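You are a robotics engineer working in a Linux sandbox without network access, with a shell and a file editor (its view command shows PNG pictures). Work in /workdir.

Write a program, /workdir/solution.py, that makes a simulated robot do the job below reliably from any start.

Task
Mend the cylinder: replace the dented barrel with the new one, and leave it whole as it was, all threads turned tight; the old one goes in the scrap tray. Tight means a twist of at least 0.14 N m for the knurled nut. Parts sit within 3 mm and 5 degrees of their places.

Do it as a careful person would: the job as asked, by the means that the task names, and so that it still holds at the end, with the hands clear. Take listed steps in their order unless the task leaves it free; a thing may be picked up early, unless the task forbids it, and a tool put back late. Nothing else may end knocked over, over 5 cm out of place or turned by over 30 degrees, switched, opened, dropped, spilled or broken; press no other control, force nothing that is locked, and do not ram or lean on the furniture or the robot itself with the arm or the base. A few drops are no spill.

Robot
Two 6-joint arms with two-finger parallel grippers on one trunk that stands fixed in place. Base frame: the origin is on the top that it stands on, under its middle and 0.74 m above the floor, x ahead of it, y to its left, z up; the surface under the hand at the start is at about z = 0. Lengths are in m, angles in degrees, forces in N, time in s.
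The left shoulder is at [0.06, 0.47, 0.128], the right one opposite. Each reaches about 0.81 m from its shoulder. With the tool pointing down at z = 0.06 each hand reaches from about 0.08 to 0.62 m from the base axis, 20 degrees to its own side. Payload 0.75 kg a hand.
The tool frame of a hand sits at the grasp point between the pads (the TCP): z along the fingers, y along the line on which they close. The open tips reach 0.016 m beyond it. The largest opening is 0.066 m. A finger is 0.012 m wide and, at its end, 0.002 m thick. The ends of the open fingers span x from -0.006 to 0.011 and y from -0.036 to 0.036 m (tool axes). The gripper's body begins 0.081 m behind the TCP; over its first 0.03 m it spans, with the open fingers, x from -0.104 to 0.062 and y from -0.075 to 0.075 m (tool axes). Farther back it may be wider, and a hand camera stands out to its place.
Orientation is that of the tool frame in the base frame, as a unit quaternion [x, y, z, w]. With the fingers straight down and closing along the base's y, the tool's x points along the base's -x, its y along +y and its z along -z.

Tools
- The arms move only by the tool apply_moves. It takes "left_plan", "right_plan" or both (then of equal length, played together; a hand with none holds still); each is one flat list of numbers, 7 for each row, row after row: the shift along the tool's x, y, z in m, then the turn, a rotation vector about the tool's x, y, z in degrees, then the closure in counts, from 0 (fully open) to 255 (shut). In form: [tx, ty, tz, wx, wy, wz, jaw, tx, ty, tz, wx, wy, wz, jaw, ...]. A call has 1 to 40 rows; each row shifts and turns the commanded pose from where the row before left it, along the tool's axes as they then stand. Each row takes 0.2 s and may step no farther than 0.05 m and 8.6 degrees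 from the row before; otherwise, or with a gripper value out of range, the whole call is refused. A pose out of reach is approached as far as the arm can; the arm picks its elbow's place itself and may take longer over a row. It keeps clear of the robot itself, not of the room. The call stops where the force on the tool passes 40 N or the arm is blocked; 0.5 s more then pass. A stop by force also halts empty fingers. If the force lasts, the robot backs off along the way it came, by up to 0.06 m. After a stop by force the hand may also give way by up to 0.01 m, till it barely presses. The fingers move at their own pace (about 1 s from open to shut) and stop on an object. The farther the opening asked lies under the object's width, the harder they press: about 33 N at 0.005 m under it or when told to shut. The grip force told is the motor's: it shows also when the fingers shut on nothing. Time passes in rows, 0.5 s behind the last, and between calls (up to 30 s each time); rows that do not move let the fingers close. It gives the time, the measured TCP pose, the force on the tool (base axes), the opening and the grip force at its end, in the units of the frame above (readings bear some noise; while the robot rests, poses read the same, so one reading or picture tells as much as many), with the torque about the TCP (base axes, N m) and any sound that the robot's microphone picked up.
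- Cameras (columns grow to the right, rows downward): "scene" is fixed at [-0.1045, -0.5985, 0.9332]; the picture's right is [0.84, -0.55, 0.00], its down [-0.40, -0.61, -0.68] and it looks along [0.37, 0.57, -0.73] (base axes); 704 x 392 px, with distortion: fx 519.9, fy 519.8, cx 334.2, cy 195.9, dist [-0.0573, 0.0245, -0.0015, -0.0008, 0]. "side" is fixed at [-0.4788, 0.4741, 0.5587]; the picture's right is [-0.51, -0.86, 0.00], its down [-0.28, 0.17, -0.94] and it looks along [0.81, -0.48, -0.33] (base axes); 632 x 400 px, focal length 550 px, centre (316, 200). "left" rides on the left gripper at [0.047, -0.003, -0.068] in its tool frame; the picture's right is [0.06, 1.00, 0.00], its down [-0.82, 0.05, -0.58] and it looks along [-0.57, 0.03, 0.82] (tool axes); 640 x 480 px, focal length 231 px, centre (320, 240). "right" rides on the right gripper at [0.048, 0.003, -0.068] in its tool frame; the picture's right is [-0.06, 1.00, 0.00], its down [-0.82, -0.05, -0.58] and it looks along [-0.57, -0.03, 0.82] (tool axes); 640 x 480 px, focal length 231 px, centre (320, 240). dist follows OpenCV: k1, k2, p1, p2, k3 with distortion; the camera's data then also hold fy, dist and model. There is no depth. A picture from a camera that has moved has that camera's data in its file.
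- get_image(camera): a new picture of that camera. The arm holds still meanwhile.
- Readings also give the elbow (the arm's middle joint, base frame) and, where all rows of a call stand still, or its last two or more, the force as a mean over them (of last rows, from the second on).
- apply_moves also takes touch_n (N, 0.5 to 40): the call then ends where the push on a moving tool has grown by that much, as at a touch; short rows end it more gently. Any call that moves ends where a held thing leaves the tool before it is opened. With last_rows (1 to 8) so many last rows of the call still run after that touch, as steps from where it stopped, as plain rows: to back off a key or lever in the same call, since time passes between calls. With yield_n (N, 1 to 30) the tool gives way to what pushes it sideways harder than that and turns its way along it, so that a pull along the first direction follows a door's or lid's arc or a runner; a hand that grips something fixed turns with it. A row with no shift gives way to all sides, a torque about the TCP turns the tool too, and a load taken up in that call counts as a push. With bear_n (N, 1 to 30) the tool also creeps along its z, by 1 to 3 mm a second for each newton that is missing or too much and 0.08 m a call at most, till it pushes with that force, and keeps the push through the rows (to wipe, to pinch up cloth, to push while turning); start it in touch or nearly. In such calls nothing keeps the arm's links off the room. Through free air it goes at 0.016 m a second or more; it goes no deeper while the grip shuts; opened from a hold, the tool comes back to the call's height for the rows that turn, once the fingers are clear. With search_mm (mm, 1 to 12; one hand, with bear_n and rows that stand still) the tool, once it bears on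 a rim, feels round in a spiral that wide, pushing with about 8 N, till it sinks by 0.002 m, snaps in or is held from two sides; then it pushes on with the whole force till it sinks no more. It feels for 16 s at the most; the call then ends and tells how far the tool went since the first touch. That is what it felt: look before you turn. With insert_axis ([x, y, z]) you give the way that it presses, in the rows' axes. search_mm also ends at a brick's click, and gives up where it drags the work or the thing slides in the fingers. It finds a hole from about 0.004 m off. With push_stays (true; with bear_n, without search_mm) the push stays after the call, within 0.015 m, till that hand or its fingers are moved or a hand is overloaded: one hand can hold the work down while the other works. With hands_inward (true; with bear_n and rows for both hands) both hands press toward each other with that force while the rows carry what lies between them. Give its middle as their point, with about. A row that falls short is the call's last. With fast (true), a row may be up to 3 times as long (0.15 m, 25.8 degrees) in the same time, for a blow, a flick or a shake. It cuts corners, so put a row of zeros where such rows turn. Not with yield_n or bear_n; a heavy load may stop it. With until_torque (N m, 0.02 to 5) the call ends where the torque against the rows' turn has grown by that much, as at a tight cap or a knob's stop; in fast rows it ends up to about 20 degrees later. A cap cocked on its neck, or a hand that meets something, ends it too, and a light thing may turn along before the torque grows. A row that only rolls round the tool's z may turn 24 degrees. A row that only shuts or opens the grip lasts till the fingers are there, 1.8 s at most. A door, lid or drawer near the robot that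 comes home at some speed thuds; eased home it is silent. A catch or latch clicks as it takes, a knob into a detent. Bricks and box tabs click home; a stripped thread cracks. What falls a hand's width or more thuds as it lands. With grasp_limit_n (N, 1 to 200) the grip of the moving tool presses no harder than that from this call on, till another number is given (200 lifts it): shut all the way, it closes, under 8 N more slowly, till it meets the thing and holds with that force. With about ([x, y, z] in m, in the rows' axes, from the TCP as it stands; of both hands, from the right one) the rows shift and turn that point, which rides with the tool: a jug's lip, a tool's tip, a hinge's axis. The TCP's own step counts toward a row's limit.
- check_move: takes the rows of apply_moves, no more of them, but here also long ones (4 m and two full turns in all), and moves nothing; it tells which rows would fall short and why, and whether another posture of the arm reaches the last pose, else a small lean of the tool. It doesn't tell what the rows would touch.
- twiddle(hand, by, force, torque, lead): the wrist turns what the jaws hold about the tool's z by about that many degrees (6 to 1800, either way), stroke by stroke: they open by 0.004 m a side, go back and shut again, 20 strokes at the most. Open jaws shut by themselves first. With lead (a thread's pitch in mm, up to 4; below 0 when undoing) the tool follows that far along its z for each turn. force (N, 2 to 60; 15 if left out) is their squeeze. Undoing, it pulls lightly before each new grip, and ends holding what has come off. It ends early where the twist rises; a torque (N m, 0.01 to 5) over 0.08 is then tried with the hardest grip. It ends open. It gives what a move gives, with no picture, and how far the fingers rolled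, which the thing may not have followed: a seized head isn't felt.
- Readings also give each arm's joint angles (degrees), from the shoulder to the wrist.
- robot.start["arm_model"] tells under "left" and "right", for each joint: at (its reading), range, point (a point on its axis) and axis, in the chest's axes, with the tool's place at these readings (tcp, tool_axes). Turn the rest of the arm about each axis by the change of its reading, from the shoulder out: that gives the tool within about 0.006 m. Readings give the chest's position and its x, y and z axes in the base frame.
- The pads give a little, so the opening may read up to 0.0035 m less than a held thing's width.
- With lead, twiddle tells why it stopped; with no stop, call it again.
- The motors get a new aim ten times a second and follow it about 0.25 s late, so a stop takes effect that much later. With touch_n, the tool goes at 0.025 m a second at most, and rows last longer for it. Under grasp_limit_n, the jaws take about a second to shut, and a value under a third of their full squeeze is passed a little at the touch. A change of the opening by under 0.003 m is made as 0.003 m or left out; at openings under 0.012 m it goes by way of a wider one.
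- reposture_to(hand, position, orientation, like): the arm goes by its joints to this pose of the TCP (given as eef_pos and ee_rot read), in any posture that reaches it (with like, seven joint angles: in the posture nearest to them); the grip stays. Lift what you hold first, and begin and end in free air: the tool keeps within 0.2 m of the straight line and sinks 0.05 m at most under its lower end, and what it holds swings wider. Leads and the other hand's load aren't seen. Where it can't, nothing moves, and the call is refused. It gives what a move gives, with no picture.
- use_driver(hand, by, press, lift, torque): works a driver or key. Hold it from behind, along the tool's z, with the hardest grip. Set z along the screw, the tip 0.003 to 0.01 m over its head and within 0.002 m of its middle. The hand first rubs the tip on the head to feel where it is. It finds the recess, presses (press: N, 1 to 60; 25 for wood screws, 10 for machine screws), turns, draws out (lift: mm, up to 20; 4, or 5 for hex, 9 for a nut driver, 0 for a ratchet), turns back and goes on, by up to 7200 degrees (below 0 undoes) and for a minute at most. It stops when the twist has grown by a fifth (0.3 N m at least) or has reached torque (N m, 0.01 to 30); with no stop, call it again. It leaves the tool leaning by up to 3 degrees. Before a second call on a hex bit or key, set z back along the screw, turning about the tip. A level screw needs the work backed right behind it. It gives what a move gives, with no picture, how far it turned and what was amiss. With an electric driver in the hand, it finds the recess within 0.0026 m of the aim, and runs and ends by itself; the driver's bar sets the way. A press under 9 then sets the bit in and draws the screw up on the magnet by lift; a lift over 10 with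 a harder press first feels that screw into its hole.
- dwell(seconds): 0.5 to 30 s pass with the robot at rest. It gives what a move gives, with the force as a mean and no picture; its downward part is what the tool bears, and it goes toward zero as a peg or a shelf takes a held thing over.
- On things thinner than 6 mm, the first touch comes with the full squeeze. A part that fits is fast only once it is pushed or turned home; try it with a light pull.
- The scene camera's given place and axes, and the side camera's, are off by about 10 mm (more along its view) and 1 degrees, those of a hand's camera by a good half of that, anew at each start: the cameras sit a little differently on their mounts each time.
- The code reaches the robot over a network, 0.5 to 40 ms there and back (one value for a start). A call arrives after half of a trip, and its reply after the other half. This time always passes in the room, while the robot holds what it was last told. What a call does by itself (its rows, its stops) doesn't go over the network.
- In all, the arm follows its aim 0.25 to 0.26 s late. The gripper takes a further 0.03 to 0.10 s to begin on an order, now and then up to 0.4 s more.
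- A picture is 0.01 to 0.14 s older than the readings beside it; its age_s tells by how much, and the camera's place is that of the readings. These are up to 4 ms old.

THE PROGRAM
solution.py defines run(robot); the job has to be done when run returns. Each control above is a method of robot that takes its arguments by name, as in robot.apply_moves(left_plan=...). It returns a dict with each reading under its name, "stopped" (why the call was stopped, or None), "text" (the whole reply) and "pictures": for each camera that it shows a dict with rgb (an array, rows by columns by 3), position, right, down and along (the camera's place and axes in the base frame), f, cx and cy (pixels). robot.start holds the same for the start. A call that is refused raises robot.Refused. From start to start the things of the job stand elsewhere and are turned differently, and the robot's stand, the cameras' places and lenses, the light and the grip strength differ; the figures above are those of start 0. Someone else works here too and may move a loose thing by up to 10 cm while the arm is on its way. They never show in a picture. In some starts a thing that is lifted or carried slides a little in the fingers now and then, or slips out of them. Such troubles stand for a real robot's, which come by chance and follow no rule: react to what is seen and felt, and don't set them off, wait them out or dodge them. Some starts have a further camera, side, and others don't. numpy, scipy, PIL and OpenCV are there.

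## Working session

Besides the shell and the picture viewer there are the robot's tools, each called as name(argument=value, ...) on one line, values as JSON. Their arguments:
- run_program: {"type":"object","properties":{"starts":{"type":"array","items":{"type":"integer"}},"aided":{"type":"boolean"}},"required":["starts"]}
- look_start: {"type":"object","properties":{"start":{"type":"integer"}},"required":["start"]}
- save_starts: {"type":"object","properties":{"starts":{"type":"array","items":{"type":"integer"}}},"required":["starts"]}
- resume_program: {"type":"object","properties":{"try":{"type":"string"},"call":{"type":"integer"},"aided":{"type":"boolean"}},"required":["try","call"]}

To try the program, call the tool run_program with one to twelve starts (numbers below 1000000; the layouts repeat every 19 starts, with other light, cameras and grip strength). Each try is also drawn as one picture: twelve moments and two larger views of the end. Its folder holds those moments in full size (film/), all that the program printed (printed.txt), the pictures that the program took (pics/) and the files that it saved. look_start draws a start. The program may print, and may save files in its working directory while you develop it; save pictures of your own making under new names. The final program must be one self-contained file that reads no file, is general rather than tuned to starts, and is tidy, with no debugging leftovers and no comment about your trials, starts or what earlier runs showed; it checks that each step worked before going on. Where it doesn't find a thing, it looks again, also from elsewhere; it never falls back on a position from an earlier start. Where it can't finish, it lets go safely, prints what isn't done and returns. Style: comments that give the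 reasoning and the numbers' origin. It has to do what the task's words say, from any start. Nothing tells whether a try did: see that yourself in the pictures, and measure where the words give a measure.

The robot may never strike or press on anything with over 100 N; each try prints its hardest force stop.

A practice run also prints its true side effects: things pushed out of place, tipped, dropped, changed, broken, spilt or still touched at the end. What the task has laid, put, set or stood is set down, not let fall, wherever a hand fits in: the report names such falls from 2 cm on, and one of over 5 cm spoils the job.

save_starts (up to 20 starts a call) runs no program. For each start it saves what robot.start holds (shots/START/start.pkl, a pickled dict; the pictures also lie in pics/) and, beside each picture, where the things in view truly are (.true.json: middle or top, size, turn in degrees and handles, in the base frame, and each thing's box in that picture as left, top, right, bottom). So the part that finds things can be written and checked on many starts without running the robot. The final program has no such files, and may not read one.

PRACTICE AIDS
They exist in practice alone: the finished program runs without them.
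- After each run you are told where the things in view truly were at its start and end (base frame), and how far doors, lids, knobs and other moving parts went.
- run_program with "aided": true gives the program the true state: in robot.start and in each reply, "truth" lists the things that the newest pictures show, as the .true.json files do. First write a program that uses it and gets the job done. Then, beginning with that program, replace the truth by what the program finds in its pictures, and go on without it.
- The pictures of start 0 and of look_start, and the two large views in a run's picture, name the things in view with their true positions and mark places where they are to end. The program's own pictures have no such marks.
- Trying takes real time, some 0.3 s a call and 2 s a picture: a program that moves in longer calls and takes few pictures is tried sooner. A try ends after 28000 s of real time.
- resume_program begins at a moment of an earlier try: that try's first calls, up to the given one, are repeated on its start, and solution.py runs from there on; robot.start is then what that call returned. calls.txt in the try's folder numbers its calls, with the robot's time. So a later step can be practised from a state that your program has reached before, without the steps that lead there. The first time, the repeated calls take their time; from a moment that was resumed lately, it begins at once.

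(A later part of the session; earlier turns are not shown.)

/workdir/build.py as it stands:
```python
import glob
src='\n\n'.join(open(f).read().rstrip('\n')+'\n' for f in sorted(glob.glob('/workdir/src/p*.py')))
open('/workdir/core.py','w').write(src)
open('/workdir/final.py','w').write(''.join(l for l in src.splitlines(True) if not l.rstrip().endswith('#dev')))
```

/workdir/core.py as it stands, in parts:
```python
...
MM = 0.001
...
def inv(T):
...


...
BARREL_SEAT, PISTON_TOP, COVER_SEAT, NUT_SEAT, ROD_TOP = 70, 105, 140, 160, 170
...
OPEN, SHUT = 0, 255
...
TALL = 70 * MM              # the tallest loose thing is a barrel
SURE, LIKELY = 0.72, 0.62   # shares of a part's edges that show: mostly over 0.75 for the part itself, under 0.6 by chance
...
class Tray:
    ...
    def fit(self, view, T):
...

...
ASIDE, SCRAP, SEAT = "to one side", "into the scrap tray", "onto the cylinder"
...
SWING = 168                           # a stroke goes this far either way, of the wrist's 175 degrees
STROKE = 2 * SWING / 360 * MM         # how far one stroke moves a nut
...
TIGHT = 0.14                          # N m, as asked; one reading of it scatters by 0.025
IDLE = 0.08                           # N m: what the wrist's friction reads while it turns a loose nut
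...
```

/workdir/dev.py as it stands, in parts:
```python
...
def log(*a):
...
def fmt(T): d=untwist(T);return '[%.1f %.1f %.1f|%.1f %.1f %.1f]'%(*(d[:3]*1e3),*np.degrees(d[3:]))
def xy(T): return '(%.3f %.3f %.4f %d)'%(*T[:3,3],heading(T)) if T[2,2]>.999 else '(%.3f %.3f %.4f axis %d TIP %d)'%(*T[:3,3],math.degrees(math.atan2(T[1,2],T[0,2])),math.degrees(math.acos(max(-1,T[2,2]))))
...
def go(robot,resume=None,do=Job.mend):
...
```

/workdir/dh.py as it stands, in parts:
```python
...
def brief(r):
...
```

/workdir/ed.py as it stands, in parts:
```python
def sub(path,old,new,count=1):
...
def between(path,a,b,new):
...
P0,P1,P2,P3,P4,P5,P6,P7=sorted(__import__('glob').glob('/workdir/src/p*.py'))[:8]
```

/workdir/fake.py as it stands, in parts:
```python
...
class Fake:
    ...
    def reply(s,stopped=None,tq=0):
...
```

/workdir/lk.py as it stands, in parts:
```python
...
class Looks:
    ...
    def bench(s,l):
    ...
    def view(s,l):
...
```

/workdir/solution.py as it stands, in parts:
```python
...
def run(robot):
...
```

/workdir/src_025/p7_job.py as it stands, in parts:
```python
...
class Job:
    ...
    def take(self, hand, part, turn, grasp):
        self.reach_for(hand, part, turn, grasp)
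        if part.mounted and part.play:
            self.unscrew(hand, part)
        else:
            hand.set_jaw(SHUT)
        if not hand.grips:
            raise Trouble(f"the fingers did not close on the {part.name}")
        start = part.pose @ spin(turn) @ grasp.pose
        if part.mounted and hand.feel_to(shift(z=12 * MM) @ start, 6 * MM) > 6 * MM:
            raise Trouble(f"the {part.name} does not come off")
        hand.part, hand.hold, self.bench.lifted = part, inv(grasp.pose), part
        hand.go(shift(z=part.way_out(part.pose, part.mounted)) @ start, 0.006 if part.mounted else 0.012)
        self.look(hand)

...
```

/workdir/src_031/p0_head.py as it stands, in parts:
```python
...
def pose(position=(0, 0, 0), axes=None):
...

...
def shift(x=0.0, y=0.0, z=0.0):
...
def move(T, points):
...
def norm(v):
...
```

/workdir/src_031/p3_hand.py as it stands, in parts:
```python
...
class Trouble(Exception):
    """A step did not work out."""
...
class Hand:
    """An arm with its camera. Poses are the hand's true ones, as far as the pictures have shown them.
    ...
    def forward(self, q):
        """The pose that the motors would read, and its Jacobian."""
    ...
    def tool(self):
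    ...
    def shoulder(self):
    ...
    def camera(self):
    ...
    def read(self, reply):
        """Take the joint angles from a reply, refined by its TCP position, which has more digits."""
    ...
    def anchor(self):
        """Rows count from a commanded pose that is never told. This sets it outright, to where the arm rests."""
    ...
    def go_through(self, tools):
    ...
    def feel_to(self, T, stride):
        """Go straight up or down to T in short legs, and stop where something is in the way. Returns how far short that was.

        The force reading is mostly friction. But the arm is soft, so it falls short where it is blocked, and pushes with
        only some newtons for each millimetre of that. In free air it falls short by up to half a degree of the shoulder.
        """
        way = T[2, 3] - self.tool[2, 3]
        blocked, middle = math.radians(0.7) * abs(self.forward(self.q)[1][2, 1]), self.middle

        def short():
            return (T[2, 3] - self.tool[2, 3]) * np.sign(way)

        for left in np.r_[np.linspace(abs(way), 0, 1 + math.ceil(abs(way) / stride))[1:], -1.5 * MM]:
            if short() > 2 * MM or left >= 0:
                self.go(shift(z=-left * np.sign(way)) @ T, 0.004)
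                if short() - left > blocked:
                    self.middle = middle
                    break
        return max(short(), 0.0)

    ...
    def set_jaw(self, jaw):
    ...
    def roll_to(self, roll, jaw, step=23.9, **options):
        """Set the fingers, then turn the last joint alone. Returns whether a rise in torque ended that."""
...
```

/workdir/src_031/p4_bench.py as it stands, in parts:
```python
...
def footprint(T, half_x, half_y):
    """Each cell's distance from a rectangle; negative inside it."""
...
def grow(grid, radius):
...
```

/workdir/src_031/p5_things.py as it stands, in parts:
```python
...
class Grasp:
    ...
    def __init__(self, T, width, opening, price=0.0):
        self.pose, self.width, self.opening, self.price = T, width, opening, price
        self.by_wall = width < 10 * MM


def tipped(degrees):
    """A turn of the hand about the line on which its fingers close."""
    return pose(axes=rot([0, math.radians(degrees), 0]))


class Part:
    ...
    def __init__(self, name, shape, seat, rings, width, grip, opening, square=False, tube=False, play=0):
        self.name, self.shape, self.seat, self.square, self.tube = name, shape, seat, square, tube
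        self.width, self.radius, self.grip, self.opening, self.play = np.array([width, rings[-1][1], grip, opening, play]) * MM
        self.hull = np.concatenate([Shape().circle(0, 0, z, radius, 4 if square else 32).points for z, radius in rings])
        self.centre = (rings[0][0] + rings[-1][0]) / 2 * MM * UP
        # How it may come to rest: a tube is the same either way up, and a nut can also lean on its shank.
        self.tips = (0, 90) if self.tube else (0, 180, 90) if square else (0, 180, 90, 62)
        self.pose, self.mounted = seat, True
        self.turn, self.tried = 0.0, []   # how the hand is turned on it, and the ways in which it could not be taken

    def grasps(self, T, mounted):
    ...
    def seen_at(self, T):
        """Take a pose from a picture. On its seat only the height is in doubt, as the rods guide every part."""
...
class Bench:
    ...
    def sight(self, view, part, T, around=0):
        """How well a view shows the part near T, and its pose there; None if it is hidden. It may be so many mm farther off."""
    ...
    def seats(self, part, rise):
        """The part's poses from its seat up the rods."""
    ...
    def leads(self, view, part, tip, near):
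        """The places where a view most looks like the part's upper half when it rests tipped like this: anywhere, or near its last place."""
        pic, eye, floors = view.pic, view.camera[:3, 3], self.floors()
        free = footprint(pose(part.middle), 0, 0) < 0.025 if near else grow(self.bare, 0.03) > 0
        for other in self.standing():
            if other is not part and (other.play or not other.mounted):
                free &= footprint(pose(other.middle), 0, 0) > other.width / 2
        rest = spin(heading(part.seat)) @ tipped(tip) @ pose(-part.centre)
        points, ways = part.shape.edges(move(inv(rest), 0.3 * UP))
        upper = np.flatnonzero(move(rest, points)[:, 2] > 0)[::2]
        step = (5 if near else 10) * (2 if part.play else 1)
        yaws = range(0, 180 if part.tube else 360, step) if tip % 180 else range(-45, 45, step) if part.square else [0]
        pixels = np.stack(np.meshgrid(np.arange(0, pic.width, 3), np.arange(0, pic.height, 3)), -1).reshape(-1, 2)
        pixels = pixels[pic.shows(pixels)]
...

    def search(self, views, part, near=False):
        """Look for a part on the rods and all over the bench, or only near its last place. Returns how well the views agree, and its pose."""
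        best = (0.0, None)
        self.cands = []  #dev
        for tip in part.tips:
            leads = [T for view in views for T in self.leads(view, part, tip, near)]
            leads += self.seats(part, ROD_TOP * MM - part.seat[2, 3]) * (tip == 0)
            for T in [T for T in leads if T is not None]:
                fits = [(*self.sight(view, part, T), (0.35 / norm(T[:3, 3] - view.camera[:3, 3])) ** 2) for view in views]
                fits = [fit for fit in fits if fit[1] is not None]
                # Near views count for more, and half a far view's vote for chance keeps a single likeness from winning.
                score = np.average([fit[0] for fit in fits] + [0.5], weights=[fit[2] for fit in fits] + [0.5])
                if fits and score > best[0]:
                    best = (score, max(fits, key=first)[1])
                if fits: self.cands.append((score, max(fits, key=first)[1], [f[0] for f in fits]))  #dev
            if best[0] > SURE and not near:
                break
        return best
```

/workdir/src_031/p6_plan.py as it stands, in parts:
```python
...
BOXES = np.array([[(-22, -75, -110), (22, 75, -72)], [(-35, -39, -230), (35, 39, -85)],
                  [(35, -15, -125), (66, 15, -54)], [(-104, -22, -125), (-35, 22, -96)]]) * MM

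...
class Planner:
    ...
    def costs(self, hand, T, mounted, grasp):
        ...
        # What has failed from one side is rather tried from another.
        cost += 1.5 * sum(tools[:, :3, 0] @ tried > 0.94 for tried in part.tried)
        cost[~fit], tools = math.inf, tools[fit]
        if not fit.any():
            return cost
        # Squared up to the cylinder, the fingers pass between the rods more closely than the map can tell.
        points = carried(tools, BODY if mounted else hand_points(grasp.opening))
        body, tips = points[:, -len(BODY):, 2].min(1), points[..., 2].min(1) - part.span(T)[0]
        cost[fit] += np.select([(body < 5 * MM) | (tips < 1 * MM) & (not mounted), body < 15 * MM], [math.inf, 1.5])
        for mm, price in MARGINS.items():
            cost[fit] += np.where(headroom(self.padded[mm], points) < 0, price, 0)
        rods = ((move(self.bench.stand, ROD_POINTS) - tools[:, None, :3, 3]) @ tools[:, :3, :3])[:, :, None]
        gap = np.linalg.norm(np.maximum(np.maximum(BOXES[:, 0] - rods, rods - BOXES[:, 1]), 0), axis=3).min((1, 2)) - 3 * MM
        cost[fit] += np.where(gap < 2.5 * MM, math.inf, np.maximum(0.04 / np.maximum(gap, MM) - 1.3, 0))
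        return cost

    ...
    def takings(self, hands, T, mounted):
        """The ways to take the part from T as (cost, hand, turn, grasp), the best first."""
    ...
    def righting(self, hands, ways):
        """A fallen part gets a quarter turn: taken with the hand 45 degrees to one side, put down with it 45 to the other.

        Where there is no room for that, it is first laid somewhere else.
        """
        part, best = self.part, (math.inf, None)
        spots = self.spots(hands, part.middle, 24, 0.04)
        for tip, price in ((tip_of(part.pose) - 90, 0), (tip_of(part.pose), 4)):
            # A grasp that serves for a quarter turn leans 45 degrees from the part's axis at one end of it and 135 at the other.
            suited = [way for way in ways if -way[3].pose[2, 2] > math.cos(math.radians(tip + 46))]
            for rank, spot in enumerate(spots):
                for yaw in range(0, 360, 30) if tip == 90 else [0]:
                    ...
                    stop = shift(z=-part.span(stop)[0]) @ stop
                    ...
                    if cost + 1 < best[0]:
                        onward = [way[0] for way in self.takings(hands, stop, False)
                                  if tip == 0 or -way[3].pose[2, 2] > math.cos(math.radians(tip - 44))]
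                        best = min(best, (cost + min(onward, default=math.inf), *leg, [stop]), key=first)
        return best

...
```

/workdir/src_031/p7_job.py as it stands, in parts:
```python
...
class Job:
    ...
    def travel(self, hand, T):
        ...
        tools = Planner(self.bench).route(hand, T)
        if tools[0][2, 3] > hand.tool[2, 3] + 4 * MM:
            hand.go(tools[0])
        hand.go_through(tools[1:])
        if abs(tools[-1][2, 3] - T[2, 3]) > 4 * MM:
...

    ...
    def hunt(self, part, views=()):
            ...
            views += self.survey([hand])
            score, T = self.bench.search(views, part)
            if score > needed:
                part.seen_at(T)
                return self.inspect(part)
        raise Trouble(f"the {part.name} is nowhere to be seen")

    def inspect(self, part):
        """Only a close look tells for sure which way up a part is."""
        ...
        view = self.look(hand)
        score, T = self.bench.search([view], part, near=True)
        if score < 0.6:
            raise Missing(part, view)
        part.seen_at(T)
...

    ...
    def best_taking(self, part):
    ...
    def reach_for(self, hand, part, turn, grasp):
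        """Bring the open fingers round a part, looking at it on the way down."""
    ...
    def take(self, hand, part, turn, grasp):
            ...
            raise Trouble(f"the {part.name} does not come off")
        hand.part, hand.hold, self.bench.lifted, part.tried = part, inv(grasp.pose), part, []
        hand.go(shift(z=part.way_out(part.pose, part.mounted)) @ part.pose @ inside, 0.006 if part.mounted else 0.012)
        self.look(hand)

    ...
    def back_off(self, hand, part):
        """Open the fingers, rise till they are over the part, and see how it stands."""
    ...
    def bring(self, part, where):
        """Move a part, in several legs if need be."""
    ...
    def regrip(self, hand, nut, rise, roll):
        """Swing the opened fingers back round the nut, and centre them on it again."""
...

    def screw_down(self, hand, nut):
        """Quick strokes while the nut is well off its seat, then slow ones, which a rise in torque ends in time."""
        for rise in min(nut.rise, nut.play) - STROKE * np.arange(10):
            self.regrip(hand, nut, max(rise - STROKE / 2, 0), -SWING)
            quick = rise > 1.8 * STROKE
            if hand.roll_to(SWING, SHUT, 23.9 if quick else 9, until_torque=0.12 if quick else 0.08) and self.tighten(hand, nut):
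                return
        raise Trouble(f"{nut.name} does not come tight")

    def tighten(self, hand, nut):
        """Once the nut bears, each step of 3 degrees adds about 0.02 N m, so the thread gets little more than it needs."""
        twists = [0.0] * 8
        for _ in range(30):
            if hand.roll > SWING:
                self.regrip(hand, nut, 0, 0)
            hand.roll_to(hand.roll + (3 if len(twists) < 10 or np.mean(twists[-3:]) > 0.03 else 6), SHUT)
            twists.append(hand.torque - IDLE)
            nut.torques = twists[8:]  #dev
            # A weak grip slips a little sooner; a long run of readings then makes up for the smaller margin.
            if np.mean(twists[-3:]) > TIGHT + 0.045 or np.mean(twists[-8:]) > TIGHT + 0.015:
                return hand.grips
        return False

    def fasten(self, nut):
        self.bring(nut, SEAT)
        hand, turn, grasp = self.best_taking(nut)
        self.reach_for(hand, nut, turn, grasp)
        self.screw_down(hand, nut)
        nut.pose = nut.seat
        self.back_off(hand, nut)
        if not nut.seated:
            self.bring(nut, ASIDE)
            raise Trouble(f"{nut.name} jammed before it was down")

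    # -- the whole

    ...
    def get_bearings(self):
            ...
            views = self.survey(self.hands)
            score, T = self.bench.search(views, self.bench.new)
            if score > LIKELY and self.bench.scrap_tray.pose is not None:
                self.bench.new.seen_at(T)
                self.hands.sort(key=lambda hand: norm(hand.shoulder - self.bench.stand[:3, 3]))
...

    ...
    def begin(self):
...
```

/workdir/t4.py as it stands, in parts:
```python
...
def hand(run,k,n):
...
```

```bash
cd /workdir && cat ed.py && cat dev.py && cat fake.py && cat src/p0_head.py
```

```text
def sub(path,old,new,count=1):
    s=open(path).read()
    assert s.count(old)>=1,(path,old)
    assert count!=1 or s.count(old)==1,(path,old,s.count(old))
    open(path,'w').write(s.replace(old,new))
def between(path,a,b,new):
    s=open(path).read()
    i=s.index(a);j=s.index(b,i) if b else len(s)
    open(path,'w').write(s[:i]+new+s[j:])
P0,P1,P2,P3,P4,P5,P6,P7=sorted(__import__('glob').glob('/workdir/src/p*.py'))[:8]
"""dev harness: logs every step of core.Job into log.txt, checkpoints before each step"""
from dh import *
import core,traceback,functools
LOG=None;ROB=None
def log(*a):
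    print(ROB.n,'t%.0f'%(ROB.log[-1][3].get('t',0) if ROB.log and 't' in ROB.log[-1][3] else ROB.t),*a,file=LOG,flush=True)
def fmt(T): d=untwist(T);return '[%.1f %.1f %.1f|%.1f %.1f %.1f]'%(*(d[:3]*1e3),*np.degrees(d[3:]))
def xy(T): return '(%.3f %.3f %.4f %d)'%(*T[:3,3],heading(T)) if T[2,2]>.999 else '(%.3f %.3f %.4f axis %d TIP %d)'%(*T[:3,3],math.degrees(math.atan2(T[1,2],T[0,2])),math.degrees(math.acos(max(-1,T[2,2]))))
def hook(cls,name,before=None,after=None):
    f=getattr(cls,name)
    @functools.wraps(f)
    def g(s,*a,**k):
        c=before(s,*a,**k) if before else None
        r=f(s,*a,**k)
        if after: after(s,r,c,*a,**k)
        return r
    setattr(cls,name,g)
def short(a): return {k:v for k,v in a.items() if 'plan' not in k}
def setup(robot):
    global LOG,ROB
    LOG=open('log.txt','w');ROB=robot;robot.t=0
    def call_after(s,r,c,rows,aim,**k):
        robot.t=s.reply['t']
        if r: log('  TWIST',s.name,k,'roll %.0f'%s.roll,'Mz %.2f'%s.torque)
        snd=[l for l in s.reply['text'].split('\n') if 'sound' in l or 'thud' in l or 'crack' in l or 'click' in l]
        if snd: log('  SOUND',snd)
    hook(Hand,'call',None,call_after)
    hook(Hand,'locate',lambda s,*a:s.tool,lambda s,r,c,*a:s.score and log('   locate',s.name,r,'%.2f'%s.score,fmt(inv(c)@s.tool)))
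    hook(Hand,'settle',lambda s,*a,**k:robot.n,lambda s,r,c,T,*a,**k:(not r or robot.n-c>5) and log('   settle',r,robot.n-c,fmt(inv(T)@s.tool)))
    hook(Job,'check_hold',lambda s,h,p:h.hold,lambda s,r,c,h,p:log('   hold %.2f'%h.hold_score,fmt(h.hold@inv(c)),h.gap))
    hook(Missing,'__init__',lambda s,p,v:log('   confirm',p.name,False,'%.2f'%p.score))
    hook(Job,'confirm',lambda s,p,v:p.pose,lambda s,r,c,p,v:log('   confirm',p.name,True,'%.2f'%p.score,fmt(inv(c)@p.pose) if c is not None else '',p.mounted,'rise %.1f'%(p.rise*1e3) if p.mounted else xy(p.pose)))
    hook(Job,'take',lambda s,h,p,t,g:log(' TAKE',p.name,h.name,'turn',t,'tilt %.0f'%math.degrees(math.acos(min(1,-g.pose[2,2]))),'WALL' if g.by_wall else '',xy(p.pose)),lambda s,r,c,h,*a:log(' taken',h.gap,h.reply[h.name+'_gripper_force']))
    hook(Job,'put',lambda s,h,w,stop=None:log(' PUT',h.part.name,w,'via' if stop else ''))
    hook(Job,'thread_on',lambda s,*a:robot.n,lambda s,r,c,h,T,l,w:log('  threaded',r,robot.n-c,fmt(inv(T)@h.held)))
    hook(Hand,'dip',lambda s,d:s.held,lambda s,r,c,d:log('   dip %.1f'%(d*1e3),'from %.1f'%(c[2,3]*1e3),np.round((s.held-c)[:3,3]*1e3,1)))
    hook(Hand,'feel_to',lambda s,*a:robot.n,lambda s,r,c,T,st:log('  felt %.1f'%(r*1e3),robot.n-c,'off',np.round((s.tool-T)[:3,3]*1e3,1)))
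    robot.moves=[]
    hook(Hand,'follow',lambda s,p:(s.q,s.aim,s.middle),lambda s,r,c,p:robot.moves.append((robot.n,s.name,*c,np.array(p),s.q,s.aim,bool(s.part))))
    hook(Hand,'roll_to',None,lambda s,r,c,roll,jaw,step=23.9,**k:jaw==SHUT and abs(roll)==SWING and log('    stroke %d %.2f gap %.4f'%(s.roll,s.torque,s.gap)))
    hook(Job,'survey',lambda s,h:log(' SURVEY'),lambda s,r,c,h:log(' surveyed',[xy(t.pose) for t in s.bench.trays()],xy(s.bench.stand),xy(s.bench.origin)))
    hook(Bench,'search',None,lambda s,r,c,v,p,near=False:log('  search',p.name,'near'*near,'%.2f'%r[0],r[1] is not None and xy(r[1])))
    hook(Tray,'confirm',lambda s,v:s.pose,lambda s,r,c,v:log('   tray',s.colour,r,fmt(inv(c)@s.pose)))
    hook(Job,'tighten',None,lambda s,r,c,h,n:log('  tighten',r,np.round(getattr(n,'torques',[]),2),h.gap,h.reply[h.name+'_gripper_force']))
    hook(Job,'recover',lambda s:log(' RECOVER',s.hands[0].gap))
    hook(Job,'place_hand',None,lambda s,r,c,h,p:log('   place',h.name,h in s.placed,'soft %.1f'%h.softness))
    robot.looks=[]
    def looked(s,v,c,h):
        b=s.bench
        if v is None: return
        robot.looks.append(dict(n=robot.n,hand=h.name,camera=v.camera,wood=v.wood,soft=h.softness,free=np.packbits(v.pic.free),placed=h in s.placed,
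            held=h.part and (h.part.name,h.held),truth=robot.truth,origin=h.base,
            parts=b and [(p.pose,p.mounted) for p in b.parts],trays=b and [b.scrap_tray.pose,b.parts_tray.pose]))
    hook(Job,'look',None,looked)
    def step(s,p,w):
        k=12-len(s.steps);log('STEP',k,p.name,w)
        keep=robot.log;robot.log=[];pickle.dump((robot,s),open('step%d.pkl'%k,'wb'));robot.log=keep
    hook(Job,'persist',step)
    def pr(*a): log('SAY',*a);print(robot.n,*a)
    core.print=pr
def go(robot,resume=None,do=Job.mend):
    if resume: robot,job=load(resume,robot)
    else: robot=Spy(robot);job=Job(robot)
    setup(robot)
    try: do(job);log('END')
    except Exception as e:
        log(traceback.format_exc());print('FAIL',robot.n,repr(e),traceback.format_exc().split('\n')[-5:-3])
    finally: pickle.dump(robot.log,open('calls.pkl','wb'));pickle.dump(robot.moves,open('moves.pkl','wb'));pickle.dump(robot.looks,open('looks.pkl','wb'))

def drops(plan):
    """inject slip-outs: plan = {(part name, n-th lift of it)}; the fingers open at the end of that lift"""
    counts={}
    look=Job.look;take=Job.take;armed=[False]
    def take2(s,h,p,t,g):
        counts[p.name]=counts.get(p.name,0)+1;armed[0]=(p.name,counts[p.name]) in plan
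        try: return take(s,h,p,t,g)
        finally: armed[0]=False
    def look2(s,h):
        if armed[0] and h.part:
            armed[0]=False;log(' DROP',h.part.name,xy(h.held))
            h.set_jaw(float(243*(1-min(h.gap+.006,.066)/.066)));h.set_jaw(SHUT);h.set_jaw(SHUT)
        return look(s,h)
    Job.take=take2;Job.look=look2
def start_no():
    import re;return int(re.search(r'start(\d+)',os.getcwd()).group(1))
"""kinematic stand-in for the robot, to catch slips in the motion logic; vision is bypassed"""
from dh import *
import dev,core,sys
class Fake:
    class Refused(Exception): pass
    def __init__(s,job):
        s.job=job;s.H={h.name:h for h in job.hands};s.q={h.name:h.aim.copy() for h in job.hands};s.gap={n:.0659 for n in s.H};s.t=0;s.start={};s.turn=0
    def reply(s,stopped=None,tq=0):
        r=dict(t=s.t,stopped=stopped,text='')
        for n,h in s.H.items():
            T=h.forward(s.q[n])[0];a=np.zeros(7);a[h.live]=np.degrees(s.q[n])
            r.update({n+'_finger_gap':s.gap[n],n+'_joint angles':a,n+'_eef_pos':T[:3,3],n+'_ee_rot':Rotation.from_matrix(T[:3,:3]).as_quat(),n+'_moment':-T[:3,2]*tq,n+'_gripper_force':33})
        return r
    def apply_moves(s,**k):
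        n='left' if 'left_plan' in k else 'right';h=s.H[n];rows=np.array(k[n+'_plan']).reshape(-1,7);assert len(rows)<=40
        for row in rows:
            assert norm(row[:3])<=.05 and (norm(row[3:6])<=8.6 or (norm(row[:5])==0 and abs(row[5])<=24)) and 0<=row[6]<=255,row
            s.q[n]=h.inverse(h.forward(s.q[n])[0]@twist(np.r_[row[:3],np.radians(row[3:6])]),s.q[n],s.q[n][:,None]+[-1,1])[0];s.t+=.2
            s.gap[n]=h.grasp.width-.001 if row[6]==255 else .066*(1-row[6]/243)
        s.t+=.5
        return s.reply('torque grew' if k.get('until_torque',1)<.1 else None,.3)
    def reposture_to(s,**k): s.q[k['hand']]=np.radians(np.array(k['like'])[s.H[k['hand']].live]);return s.reply()
def blind():
    core.SLACK[:]=0
    Job.look=lambda s,h:None
    def confirm(s,p,v): p.score=1;p.seen_at(p.pose);return True
    Job.review=lambda s:None;Job.confirm=confirm;Tray.confirm=lambda s,v:True
def load_job(path):
    spy,job=pickle.load(open(path,'rb'));b=job.bench
    migrate(job)
    for h in job.hands: h.middle=np.zeros(6);h.aim=h.q.copy()
    spy._r=Fake(job);spy.Refused=Fake.Refused;spy.log=[]
    return spy,job
if __name__=='__main__':
    blind();os.makedirs('/tmp/fk',exist_ok=True)
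    spy,job=load_job(sys.argv[1]);os.chdir('/tmp/fk');dev.setup(spy);job.mend();print('done',spy.n,spy._r.t)
import math
from contextlib import suppress

import cv2
import numpy as np
from scipy import linalg, ndimage
from scipy.spatial.transform import Rotation

MM = 0.001
UP = np.array([0.0, 0.0, 1.0])


# ---------------------------------------------------------------- poses

def rot(vec):
    return cv2.Rodrigues(np.asarray(vec, float))[0]


def rotvec(matrix):
    return Rotation.from_matrix(matrix).as_rotvec()


def pose(position=(0, 0, 0), axes=None):
    T = np.eye(4)
    T[:3, 3] = position
    if axes is not None:
        T[:3, :3] = axes
    return T


def spin(degrees):
    return pose(axes=rot(UP * math.radians(degrees)))


def shift(x=0.0, y=0.0, z=0.0):
    return pose((x, y, z))


def inv(T):
    return pose(-T[:3, :3].T @ T[:3, 3], T[:3, :3].T)


def move(T, points):
    return np.asarray(points, float) @ T[:3, :3].T + T[:3, 3]


def twist(d):
    """Six numbers (shift, rotation vector) as a pose."""
    return pose(d[:3], rot(d[3:]))


def untwist(T):
    return np.r_[T[:3, 3], rotvec(T[:3, :3])]


def wrap(degrees, period=360.0):
    return (degrees + period / 2) % period - period / 2


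def heading(T):
    return math.degrees(math.atan2(T[1, 0], T[0, 0]))


def lean(T):
    """Degrees between a pose's z axis and the vertical, either way up."""
    return math.degrees(math.acos(min(1.0, abs(T[2, 2]))))


def tip_of(T):
    """0 for a thing that stands upright, 90 for one on its side, 180 for one on its head."""
    return 0 if T[2, 2] > 0.95 else 180 if T[2, 2] < -0.95 else 90


def about(point, motions):
    """Turns about a point instead of the origin."""
    return pose(point) @ motions @ pose(-point)


def norm(v):
    return float(np.linalg.norm(v))


def first(pair):
    return pair[0]
```

```bash
cd /workdir && python3 - <<'EOF'
from ed import *
# 1 ascent
sub(P7,'''        if tools[0][2, 3] > hand.tool[2, 3] + 4 * MM:
            hand.go(tools[0])
''','''        rise = tools[0][2, 3] - hand.tool[2, 3]
        if rise > 4 * MM:
            # A tilted hand may have to give up some of its tilt on the way up, so its reach is not checked.
            hand.go_through([shift(z=z) @ hand.tool for z in np.linspace(0, rise, 1 + math.ceil(rise / 0.025))[1:]])
''')
# 2 housing
sub(P6,"[(-104, -22, -125), (-35, 22, -96)]","[(-106, -22, -125), (-35, 22, -81)]")
# 3
sub(P3,"blocked, middle = math.radians(0.7) * abs(self.forward(self.q)[1][2, 1]), self.middle",
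 "blocked, middle = max(math.radians(0.7) * abs(self.forward(self.q)[1][2, 1]), 3.5 * MM), self.middle")
sub(P6,'''        cost[fit] += np.select([(body < 5 * MM) | (tips < 1 * MM) & (not mounted), body < 15 * MM], [math.inf, 1.5])
''','''        own_base = np.linalg.norm(points[..., :2] - hand.shoulder[:2], axis=2).min(1) < 0.085
        cost[fit] += np.select([own_base | (body < 5 * MM) | (tips < 1 * MM) & (not mounted), body < 15 * MM], [math.inf, 1.5])
''')
# 4
sub(P5,'''        self.by_wall = width < 10 * MM
''','''        self.by_wall = width < 10 * MM

    @property
    def tilt(self):
        """Degrees between the fingers and the way down the part's axis."""
        return math.degrees(math.acos(np.clip(-self.pose[2, 2], -1, 1)))
''')
sub(P6,"suited = [way for way in ways if -way[3].pose[2, 2] > math.cos(math.radians(tip + 46))]","suited = [way for way in ways if way[3].tilt < tip + 46]")
sub(P6,'''                        onward = [way[0] for way in self.takings(hands, stop, False)
                                  if tip == 0 or -way[3].pose[2, 2] > math.cos(math.radians(tip - 44))]
''','''                        onward = [way[0] for way in self.takings(hands, stop, False) if tip == 0 or way[3].tilt < tip - 44]
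''')
# 5,6,7
between(P5,"    def search(self, views, part, near=False):",None,'''    def search(self, views, part, least, tips=None, near=False):
        """Look for a part on the rods and all over the bench, or only near its last place.

        Returns its likeliest pose among those on which the views agree at least this well.
        """
        best = (0.0, None)
        self.cands = []  #dev
        for tip in tips or part.tips:
            leads = [T for view in views for T in self.leads(view, part, tip, near)]
            leads += (self.seats(part, ROD_TOP * MM - part.seat[2, 3]) + [part.pose] * near) * (tip == 0)
            for T in [T for T in leads if T is not None]:
                fits = [(*self.sight(view, part, T), (0.35 / norm(T[:3, 3] - view.camera[:3, 3])) ** 2) for view in views]
                fits = [fit for fit in fits if fit[1] is not None]
                # Near views count for more, and half a far view's vote for chance keeps a single likeness from winning.
                score = np.average([fit[0] for fit in fits] + [0.5], weights=[fit[2] for fit in fits] + [0.5])
                if fits: self.cands.append((score, max(fits, key=first)[1], [f[0] for f in fits]))  #dev
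                if score > least:
                    T = max(fits, key=first)[1]
                    misled = 0 if near else sum(norm(move(T, part.centre) - place) < 20 * MM for place in part.sought)
                    best = max(best, (score - 0.08 * min(misled, 3), T), key=first)
            if best[0] > SURE and not near:
                break
        self.score = best[0]  #dev
        return best[1]
''')
sub(P5,'''        self.turn, self.tried = 0.0, []   # how the hand is turned on it, and the ways in which it could not be taken
''','''        self.turn = 0.0                    # how the hand is turned on it
        self.tried, self.sought = [], []   # since it was last held: the ways it was reached for, and the places it was thought to be
''')
sub(P5,'''        free = footprint(pose(part.middle), 0, 0) < 0.025 if near else grow(self.bare, 0.03) > 0
''','''        free = footprint(pose(part.middle), 0, 0) < 0.025 if near else grow(self.bare, 0.03) > 0
        free &= (footprint(self.stand, 0.04, 0.043) > part.width / 2 - 5 * MM) | (floors > TALL)
''')
sub(P7,'''            score, T = self.bench.search(views, part)
            if score > needed:
                part.seen_at(T)
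                return self.inspect(part)
''','''            T = self.bench.search(views, part, needed)
            if T is not None:
                part.seen_at(T)
                part.sought.append(part.middle)
                return self.inspect(part)
''')
sub(P7,'''        score, T = self.bench.search([view], part, near=True)
        if score < 0.6:
''','''        T = self.bench.search([view], part, 0.6, near=True)
        if T is None:
''')
sub(P7,'''            score, T = self.bench.search(views, self.bench.new)
            if score > LIKELY and self.bench.scrap_tray.pose is not None:
''','''            T = self.bench.search(views, self.bench.new, LIKELY, tips=[0])
            if T is not None and self.bench.scrap_tray.pose is not None:
''')
sub(P7,'''        hand.part, hand.hold, self.bench.lifted, part.tried = part, inv(grasp.pose), part, []
''','''        hand.part, hand.hold, self.bench.lifted = part, inv(grasp.pose), part
        part.tried, part.sought = [], []
''')
# 8
between(P7,"    def screw_down(self, hand, nut):","    def fasten(self, nut):",'''    def screw_down(self, hand, nut):
        """Quick strokes while the nut is well off its seat, then slow ones, which a rise in torque ends in time."""
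        for rise in min(nut.rise, nut.play) - STROKE * np.arange(10):
            self.regrip(hand, nut, max(rise - STROKE / 2, 0), -SWING)
            quick = rise > 1.8 * STROKE
            if hand.roll_to(SWING, SHUT, 23.9 if quick else 9, until_torque=0.12 if quick else 0.08):
                # The stop has left the arm's aim in doubt, and a grip that is off centre would pull sideways.
                hand.set_jaw(hand.ajar)
                hand.anchor()
                self.regrip(hand, nut, max(rise - STROKE / 2, 0), -20)
                if self.tighten(hand, nut):  #dev
                    return  #dev
        raise Trouble(f"{nut.name} does not come tight")

    def tighten(self, hand, nut):
        """Once the nut bears, each step of 3 degrees adds about 0.02 N m, so the thread gets little more than it needs."""
        hand.set_jaw(SHUT)
        twists, place = [0.0] * 8, hand.tool[:3, 3]
        # Pads that slip on the knurl walk off the nut.
        while hand.roll < SWING - 6 and hand.grips and norm(hand.tool[:3, 3] - place) < 3 * MM:
            hand.roll_to(hand.roll + (3 if np.mean(twists[-2:]) > 0.07 else 6), SHUT)
            twists.append(hand.torque - IDLE)
            nut.torques = twists[8:] + [norm(hand.tool[:3, 3] - place) * 100]  #dev
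            # A weak grip slips a little sooner; a long run of readings then makes up for the smaller margin.
            if np.mean(twists[-3:]) > TIGHT + 0.045 or np.mean(twists[-8:]) > TIGHT + 0.015:
                return hand.grips
        return False

''')
sub(P7,'''                if self.tighten(hand, nut):  #dev
                    return  #dev
''','''                if self.tighten(hand, nut):
                    return
''')
# 9
sub(P7,'''        if not nut.seated:
            self.bring(nut, ASIDE)
''','''        if not nut.seated:
            self.inspect(nut)
        if not nut.seated:
            self.bring(nut, ASIDE)
''')
sub('dev.py',"lambda s,r,c,v,p,near=False:log('  search',p.name,'near'*near,'%.2f'%r[0],r[1] is not None and xy(r[1])))","lambda s,r,c,v,p,least,tips=None,near=False:log('  search',p.name,'near'*near,'%.2f'%s.score,r is not None and xy(r),'best raw %.2f'%max([c[0] for c in s.cands]+[0])))")
EOF
python3 build.py; cat dh.py | head -60; ls runs | tr '\n' ' ' | cut -c1-3000
```

```text
"""dev harness: call counting, checkpoints"""
import sys; sys.path.insert(0,'/workdir')
from core import *
import pickle, os, time
np.set_printoptions(precision=4,suppress=True,linewidth=200)
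class Spy:
    def __init__(s,robot,n=0):
        s._r=robot; s.n=n; s.start=robot.start; s.Refused=robot.Refused; s.truth=robot.start.get('truth'); s.log=[]
    def __getattr__(s,k):
        if k.startswith('_'): raise AttributeError(k)
        f=getattr(s._r,k)
        def g(**a):
            s.n+=1
            r=f(**a)
            if r.get('truth'): s.truth=r['truth']
            s.log.append((s.n,k,a,{x:y for x,y in r.items() if x!='pictures'}))
            return r
        return g
    def __getstate__(s): return {'n':s.n,'start':s.start,'log':s.log,'truth':s.truth}
    def __setstate__(s,d): s.__dict__.update(d)
def save(name,robot,obj):
    pickle.dump((robot,obj),open(name+'.pkl','wb')); print('CHECKPOINT',name,'call',robot.n)
def migrate(job):
    """give old checkpoints the present parts"""
    b=getattr(job,'bench',None)
    if b:
        for p,n in zip(b.parts,Bench(b.stand).parts):
            keep={k:v for k,v in p.__dict__.items() if k in('pose','mounted','turn','seat')}
            p.__dict__.update(n.__dict__);p.__dict__.update(keep)
def load(path,robot):
    spy,obj=pickle.load(open(path,'rb')); spy._r=robot; spy.Refused=robot.Refused
    migrate(obj)
    return spy,obj
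def things(tr,name): return [t for t in tr if t['name']==name]
def brief(r):
    keys=('left_','right_','chest','t:','left joints','right joints')
    return ' | '.join(l for l in r['text'].split('\n') if not l.startswith(keys))
002_start0 003_start0 004_start0 005_start0 005_start1 005_start13 005_start17 005_start2 005_start23 005_start4 005_start8 006_start0 007_start0 008_start0 009_start0 010_start0 011_start0 012_start2 012_start20 012_start4 013_start0 014_start0 015_start1 015_start12 015_start15 015_start18 015_start3 015_start4 015_start6 015_start7 016_start0 016_start3 016_start4 016_start7 017_start4 018_start4 019_start8 020_start8 021_start0 021_start15 021_start3 021_start4 022_start0 022_start1 022_start2 023_start0 023_start1 023_start4 024_start13 024_start14 024_start18 024_start3 024_start6 024_start7 025_start13 025_start14 025_start18 025_start3 025_start6 025_start7 026_start19 026_start21 026_start24 026_start27 026_start28 026_start29 026_start30 026_start31 026_start34 026_start35 026_start39 026_start42 027_start19 028_start38 028_start40 028_start41 028_start44 028_start45 028_start50 028_start51 028_start52 028_start53 028_start55 028_start56 028_start58 029_start38 030_start38 031_start57 031_start59 031_start60 031_start63 031_start64 031_start69 031_start70 031_start71 031_start72 031_start74 031_start75 031_start77 
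```

```bash
cd /workdir && cat > fakeall.py <<'EOF'
import glob,re,subprocess,sys,os
best={}
for p in sorted(glob.glob('runs/0*_start*/step0.pkl')):
    best[int(re.search(r'start(\d+)',p).group(1))%19]=p
print(sorted(best))
for k in ([int(a) for a in sys.argv[1:]] or sorted(best)):
    r=subprocess.run(['python3','fake.py',best[k]],capture_output=True,text=True)
    log=open('/tmp/fk/log.txt').read().split('\n')
    takes=[' '.join(l.split()[3:]).split('(')[0] for l in log if ' TAKE' in l and 'barrel' in l]
    print(k,best[k],(r.stdout+r.stderr[-300:]).strip().replace('\n',' | ')[-300:],takes,flush=True)
EOF
timeout 560 python3 fakeall.py 3 18 6 7 12 13 14
```

```text
[0, 1, 2, 3, 4, 5, 6, 7, 8, 9, 10, 11, 12, 13, 14, 15, 16, 17, 18]
3 runs/031_start60/step0.pkl done 531 962.9000000000608 ['dented barrel left turn 270 tilt 35 ', 'new barrel left turn 213 tilt 6 WALL ', 'new barrel left turn 216 tilt 0 ']
18 runs/031_start75/step0.pkl done 501 898.3000000000497 ['dented barrel left turn 270 tilt 25 ', 'new barrel left turn 180 tilt 0 ']
6 runs/031_start63/step0.pkl done 507 920.1000000000538 ['dented barrel left turn 270 tilt 35 ', 'new barrel left turn 9 tilt 25 ']
7 runs/031_start64/step0.pkl done 502 928.4000000000549 ['dented barrel right turn 90 tilt 25 ', 'new barrel left turn 261 tilt 15 ']
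12 runs/031_start69/step0.pkl done 510 937.0000000000571 ['dented barrel left turn 180 tilt 45 ', 'new barrel left turn 327 tilt 15 ']
13 runs/031_start70/step0.pkl done 500 903.4000000000508 ['dented barrel left turn 270 tilt 35 ', 'new barrel left turn 243 tilt 15 ']
14 runs/031_start71/step0.pkl done 511 935.500000000057 ['dented barrel left turn 270 tilt 25 ', 'new barrel left turn 213 tilt 15 ']
```

```bash
cd /workdir && cat > solution.py <<'EOF'
import sys; sys.path.insert(0,'/workdir')
import dev
from dh import *
def do(job):
    job.begin()
    for nut in job.bench.nuts[:2]:
        hand,turn,grasp=job.best_taking(nut)
        job.reach_for(hand,nut,turn,grasp)
        job.regrip(hand,nut,0,SWING);hand.roll_to(-SWING,SHUT);job.regrip(hand,nut,0,SWING);hand.roll_to(-SWING,SHUT)
        nut.pose=nut.seat@shift(z=2*STROKE)
        an=Hand.anchor
        def anchor(s):
            T=s.tool;t=s.reply['t'];an(s);dev.log('  ANCHOR',dev.fmt(inv(T)@s.tool),'%.1f s'%(s.reply['t']-t),brief(s.reply))
        Hand.anchor=anchor
        job.screw_down(hand,nut)
        Hand.anchor=an
        nut.pose=nut.seat
        job.back_off(hand,nut)
def run(robot): dev.go(robot,do=do)
EOF
```

```text
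(no output)
```

run_program(starts=[71,4,2], aided=true)

```text
start 71: the program ran to its end; ended at 209 s after 103 calls; force stops 0; side effects: none; picture: runs/032_start71/film.png
truly, at the start (base frame, m): new barrel middle [0.097, 0.154, 0.035], turned -128.0 degrees; end cover middle [0.235, 0.125, 0.149], turned -90.0 degrees; knurled nut middle [0.212, 0.148, 0.17], turned -90.0 degrees; knurled nut middle [0.258, 0.148, 0.17], turned -90.0 degrees; knurled nut middle [0.212, 0.102, 0.17], turned -90.0 degrees; knurled nut middle [0.258, 0.102, 0.17], turned -90.0 degrees; dented barrel middle [0.235, 0.125, 0.105], turned -90.0 degrees; scrap tray top [0.163, -0.111, 0.004], turned -89.0 degrees; blue parts tray middle [0.255, 0.445, 0.008], turned -90.0 degrees; leaflet middle [0.505, 0.07, 0.133], turned -88.0 degrees
truly, at the end (base frame, m): new barrel middle [0.097, 0.154, 0.035], turned -128.0 degrees; end cover middle [0.234, 0.125, 0.149], turned -90.0 degrees; knurled nut middle [0.212, 0.148, 0.17], turned -90.0 degrees; knurled nut middle [0.258, 0.148, 0.17], turned -90.0 degrees; knurled nut middle [0.212, 0.102, 0.17], turned -90.0 degrees; knurled nut middle [0.258, 0.102, 0.17], turned -90.0 degrees; dented barrel middle [0.235, 0.125, 0.105], turned -90.0 degrees; scrap tray top [0.163, -0.111, 0.004], turned -89.0 degrees; leaflet middle [0.505, 0.07, 0.133], turned -88.0 degrees; scrap tray middle [0.163, -0.111, 0.018], turned -89.0 degrees; blue parts tray middle [0.255, 0.445, 0.008], turned -90.0 degrees

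start 4: the program ran to its end; ended at 209 s after 101 calls; force stops 0; side effects: none; picture: runs/032_start4/film.png
truly, at the start (base frame, m): new barrel middle [0.29, 0.124, 0.035], turned -133.0 degrees; end cover middle [0.185, -0.025, 0.149], turned -90.0 degrees; knurled nut middle [0.162, -0.002, 0.17], turned -90.0 degrees; knurled nut middle [0.208, -0.002, 0.17], turned -90.0 degrees; knurled nut middle [0.162, -0.048, 0.17], turned -90.0 degrees; knurled nut middle [0.208, -0.048, 0.17], turned -90.0 degrees; dented barrel middle [0.185, -0.025, 0.105], turned -90.0 degrees; scrap tray top [0.089, -0.203, 0.004], turned -96.0 degrees; leaflet middle [0.484, -0.139, 0.133], turned -88.0 degrees; scrap tray middle [0.089, -0.203, 0.018], turned -96.0 degrees; blue parts tray middle [0.205, 0.295, 0.008], turned -90.0 degrees
truly, at the end (base frame, m): new barrel middle [0.29, 0.124, 0.035], turned -133.0 degrees; end cover middle [0.185, -0.025, 0.149], turned -90.0 degrees; knurled nut middle [0.162, -0.002, 0.17], turned -90.0 degrees; knurled nut middle [0.208, -0.002, 0.17], turned -90.0 degrees; knurled nut middle [0.162, -0.048, 0.17], turned -90.0 degrees; knurled nut middle [0.208, -0.048, 0.17], turned -90.0 degrees; dented barrel middle [0.185, -0.025, 0.105], turned -90.0 degrees; scrap tray top [0.089, -0.203, 0.004], turned -96.0 degrees; scrap tray middle [0.089, -0.203, 0.018], turned -96.0 degrees; leaflet middle [0.484, -0.139, 0.133], turned -88.0 degrees; blue parts tray middle [0.205, 0.295, 0.008], turned -90.0 degrees

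start 2: the program ran to its end; ended at 200 s after 103 calls; force stops 0; side effects: none; picture: runs/032_start2/film.png
truly, at the start (base frame, m): new barrel middle [0.234, 0.165, 0.035], turned 92.0 degrees; end cover middle [0.235, 0.025, 0.149], turned -90.0 degrees; knurled nut middle [0.212, 0.048, 0.17], turned -90.0 degrees; knurled nut middle [0.258, 0.048, 0.17], turned -90.0 degrees; knurled nut middle [0.212, 0.002, 0.17], turned -90.0 degrees; knurled nut middle [0.258, 0.002, 0.17], turned -90.0 degrees; dented barrel middle [0.235, 0.025, 0.105], turned -90.0 degrees; scrap tray top [0.236, -0.212, 0.004], turned -100.0 degrees; scrap tray middle [0.236, -0.212, 0.018], turned -100.0 degrees; leaflet middle [0.577, 0.093, 0.133], turned -74.0 degrees; blue parts tray middle [0.255, 0.345, 0.008], turned -90.0 degrees
truly, at the end (base frame, m): new barrel middle [0.234, 0.165, 0.035], turned 92.0 degrees; end cover middle [0.235, 0.025, 0.149], turned -90.0 degrees; knurled nut middle [0.212, 0.048, 0.17], turned -90.0 degrees; knurled nut middle [0.258, 0.048, 0.17], turned -90.0 degrees; knurled nut middle [0.212, 0.002, 0.17], turned -90.0 degrees; knurled nut middle [0.258, 0.002, 0.17], turned -90.0 degrees; dented barrel middle [0.235, 0.025, 0.105], turned -90.0 degrees; scrap tray top [0.236, -0.212, 0.004], turned -100.0 degrees; scrap tray middle [0.236, -0.212, 0.018], turned -100.0 degrees; leaflet middle [0.577, 0.093, 0.133], turned -74.0 degrees; blue parts tray middle [0.255, 0.345, 0.008], turned -90.0 degrees
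```

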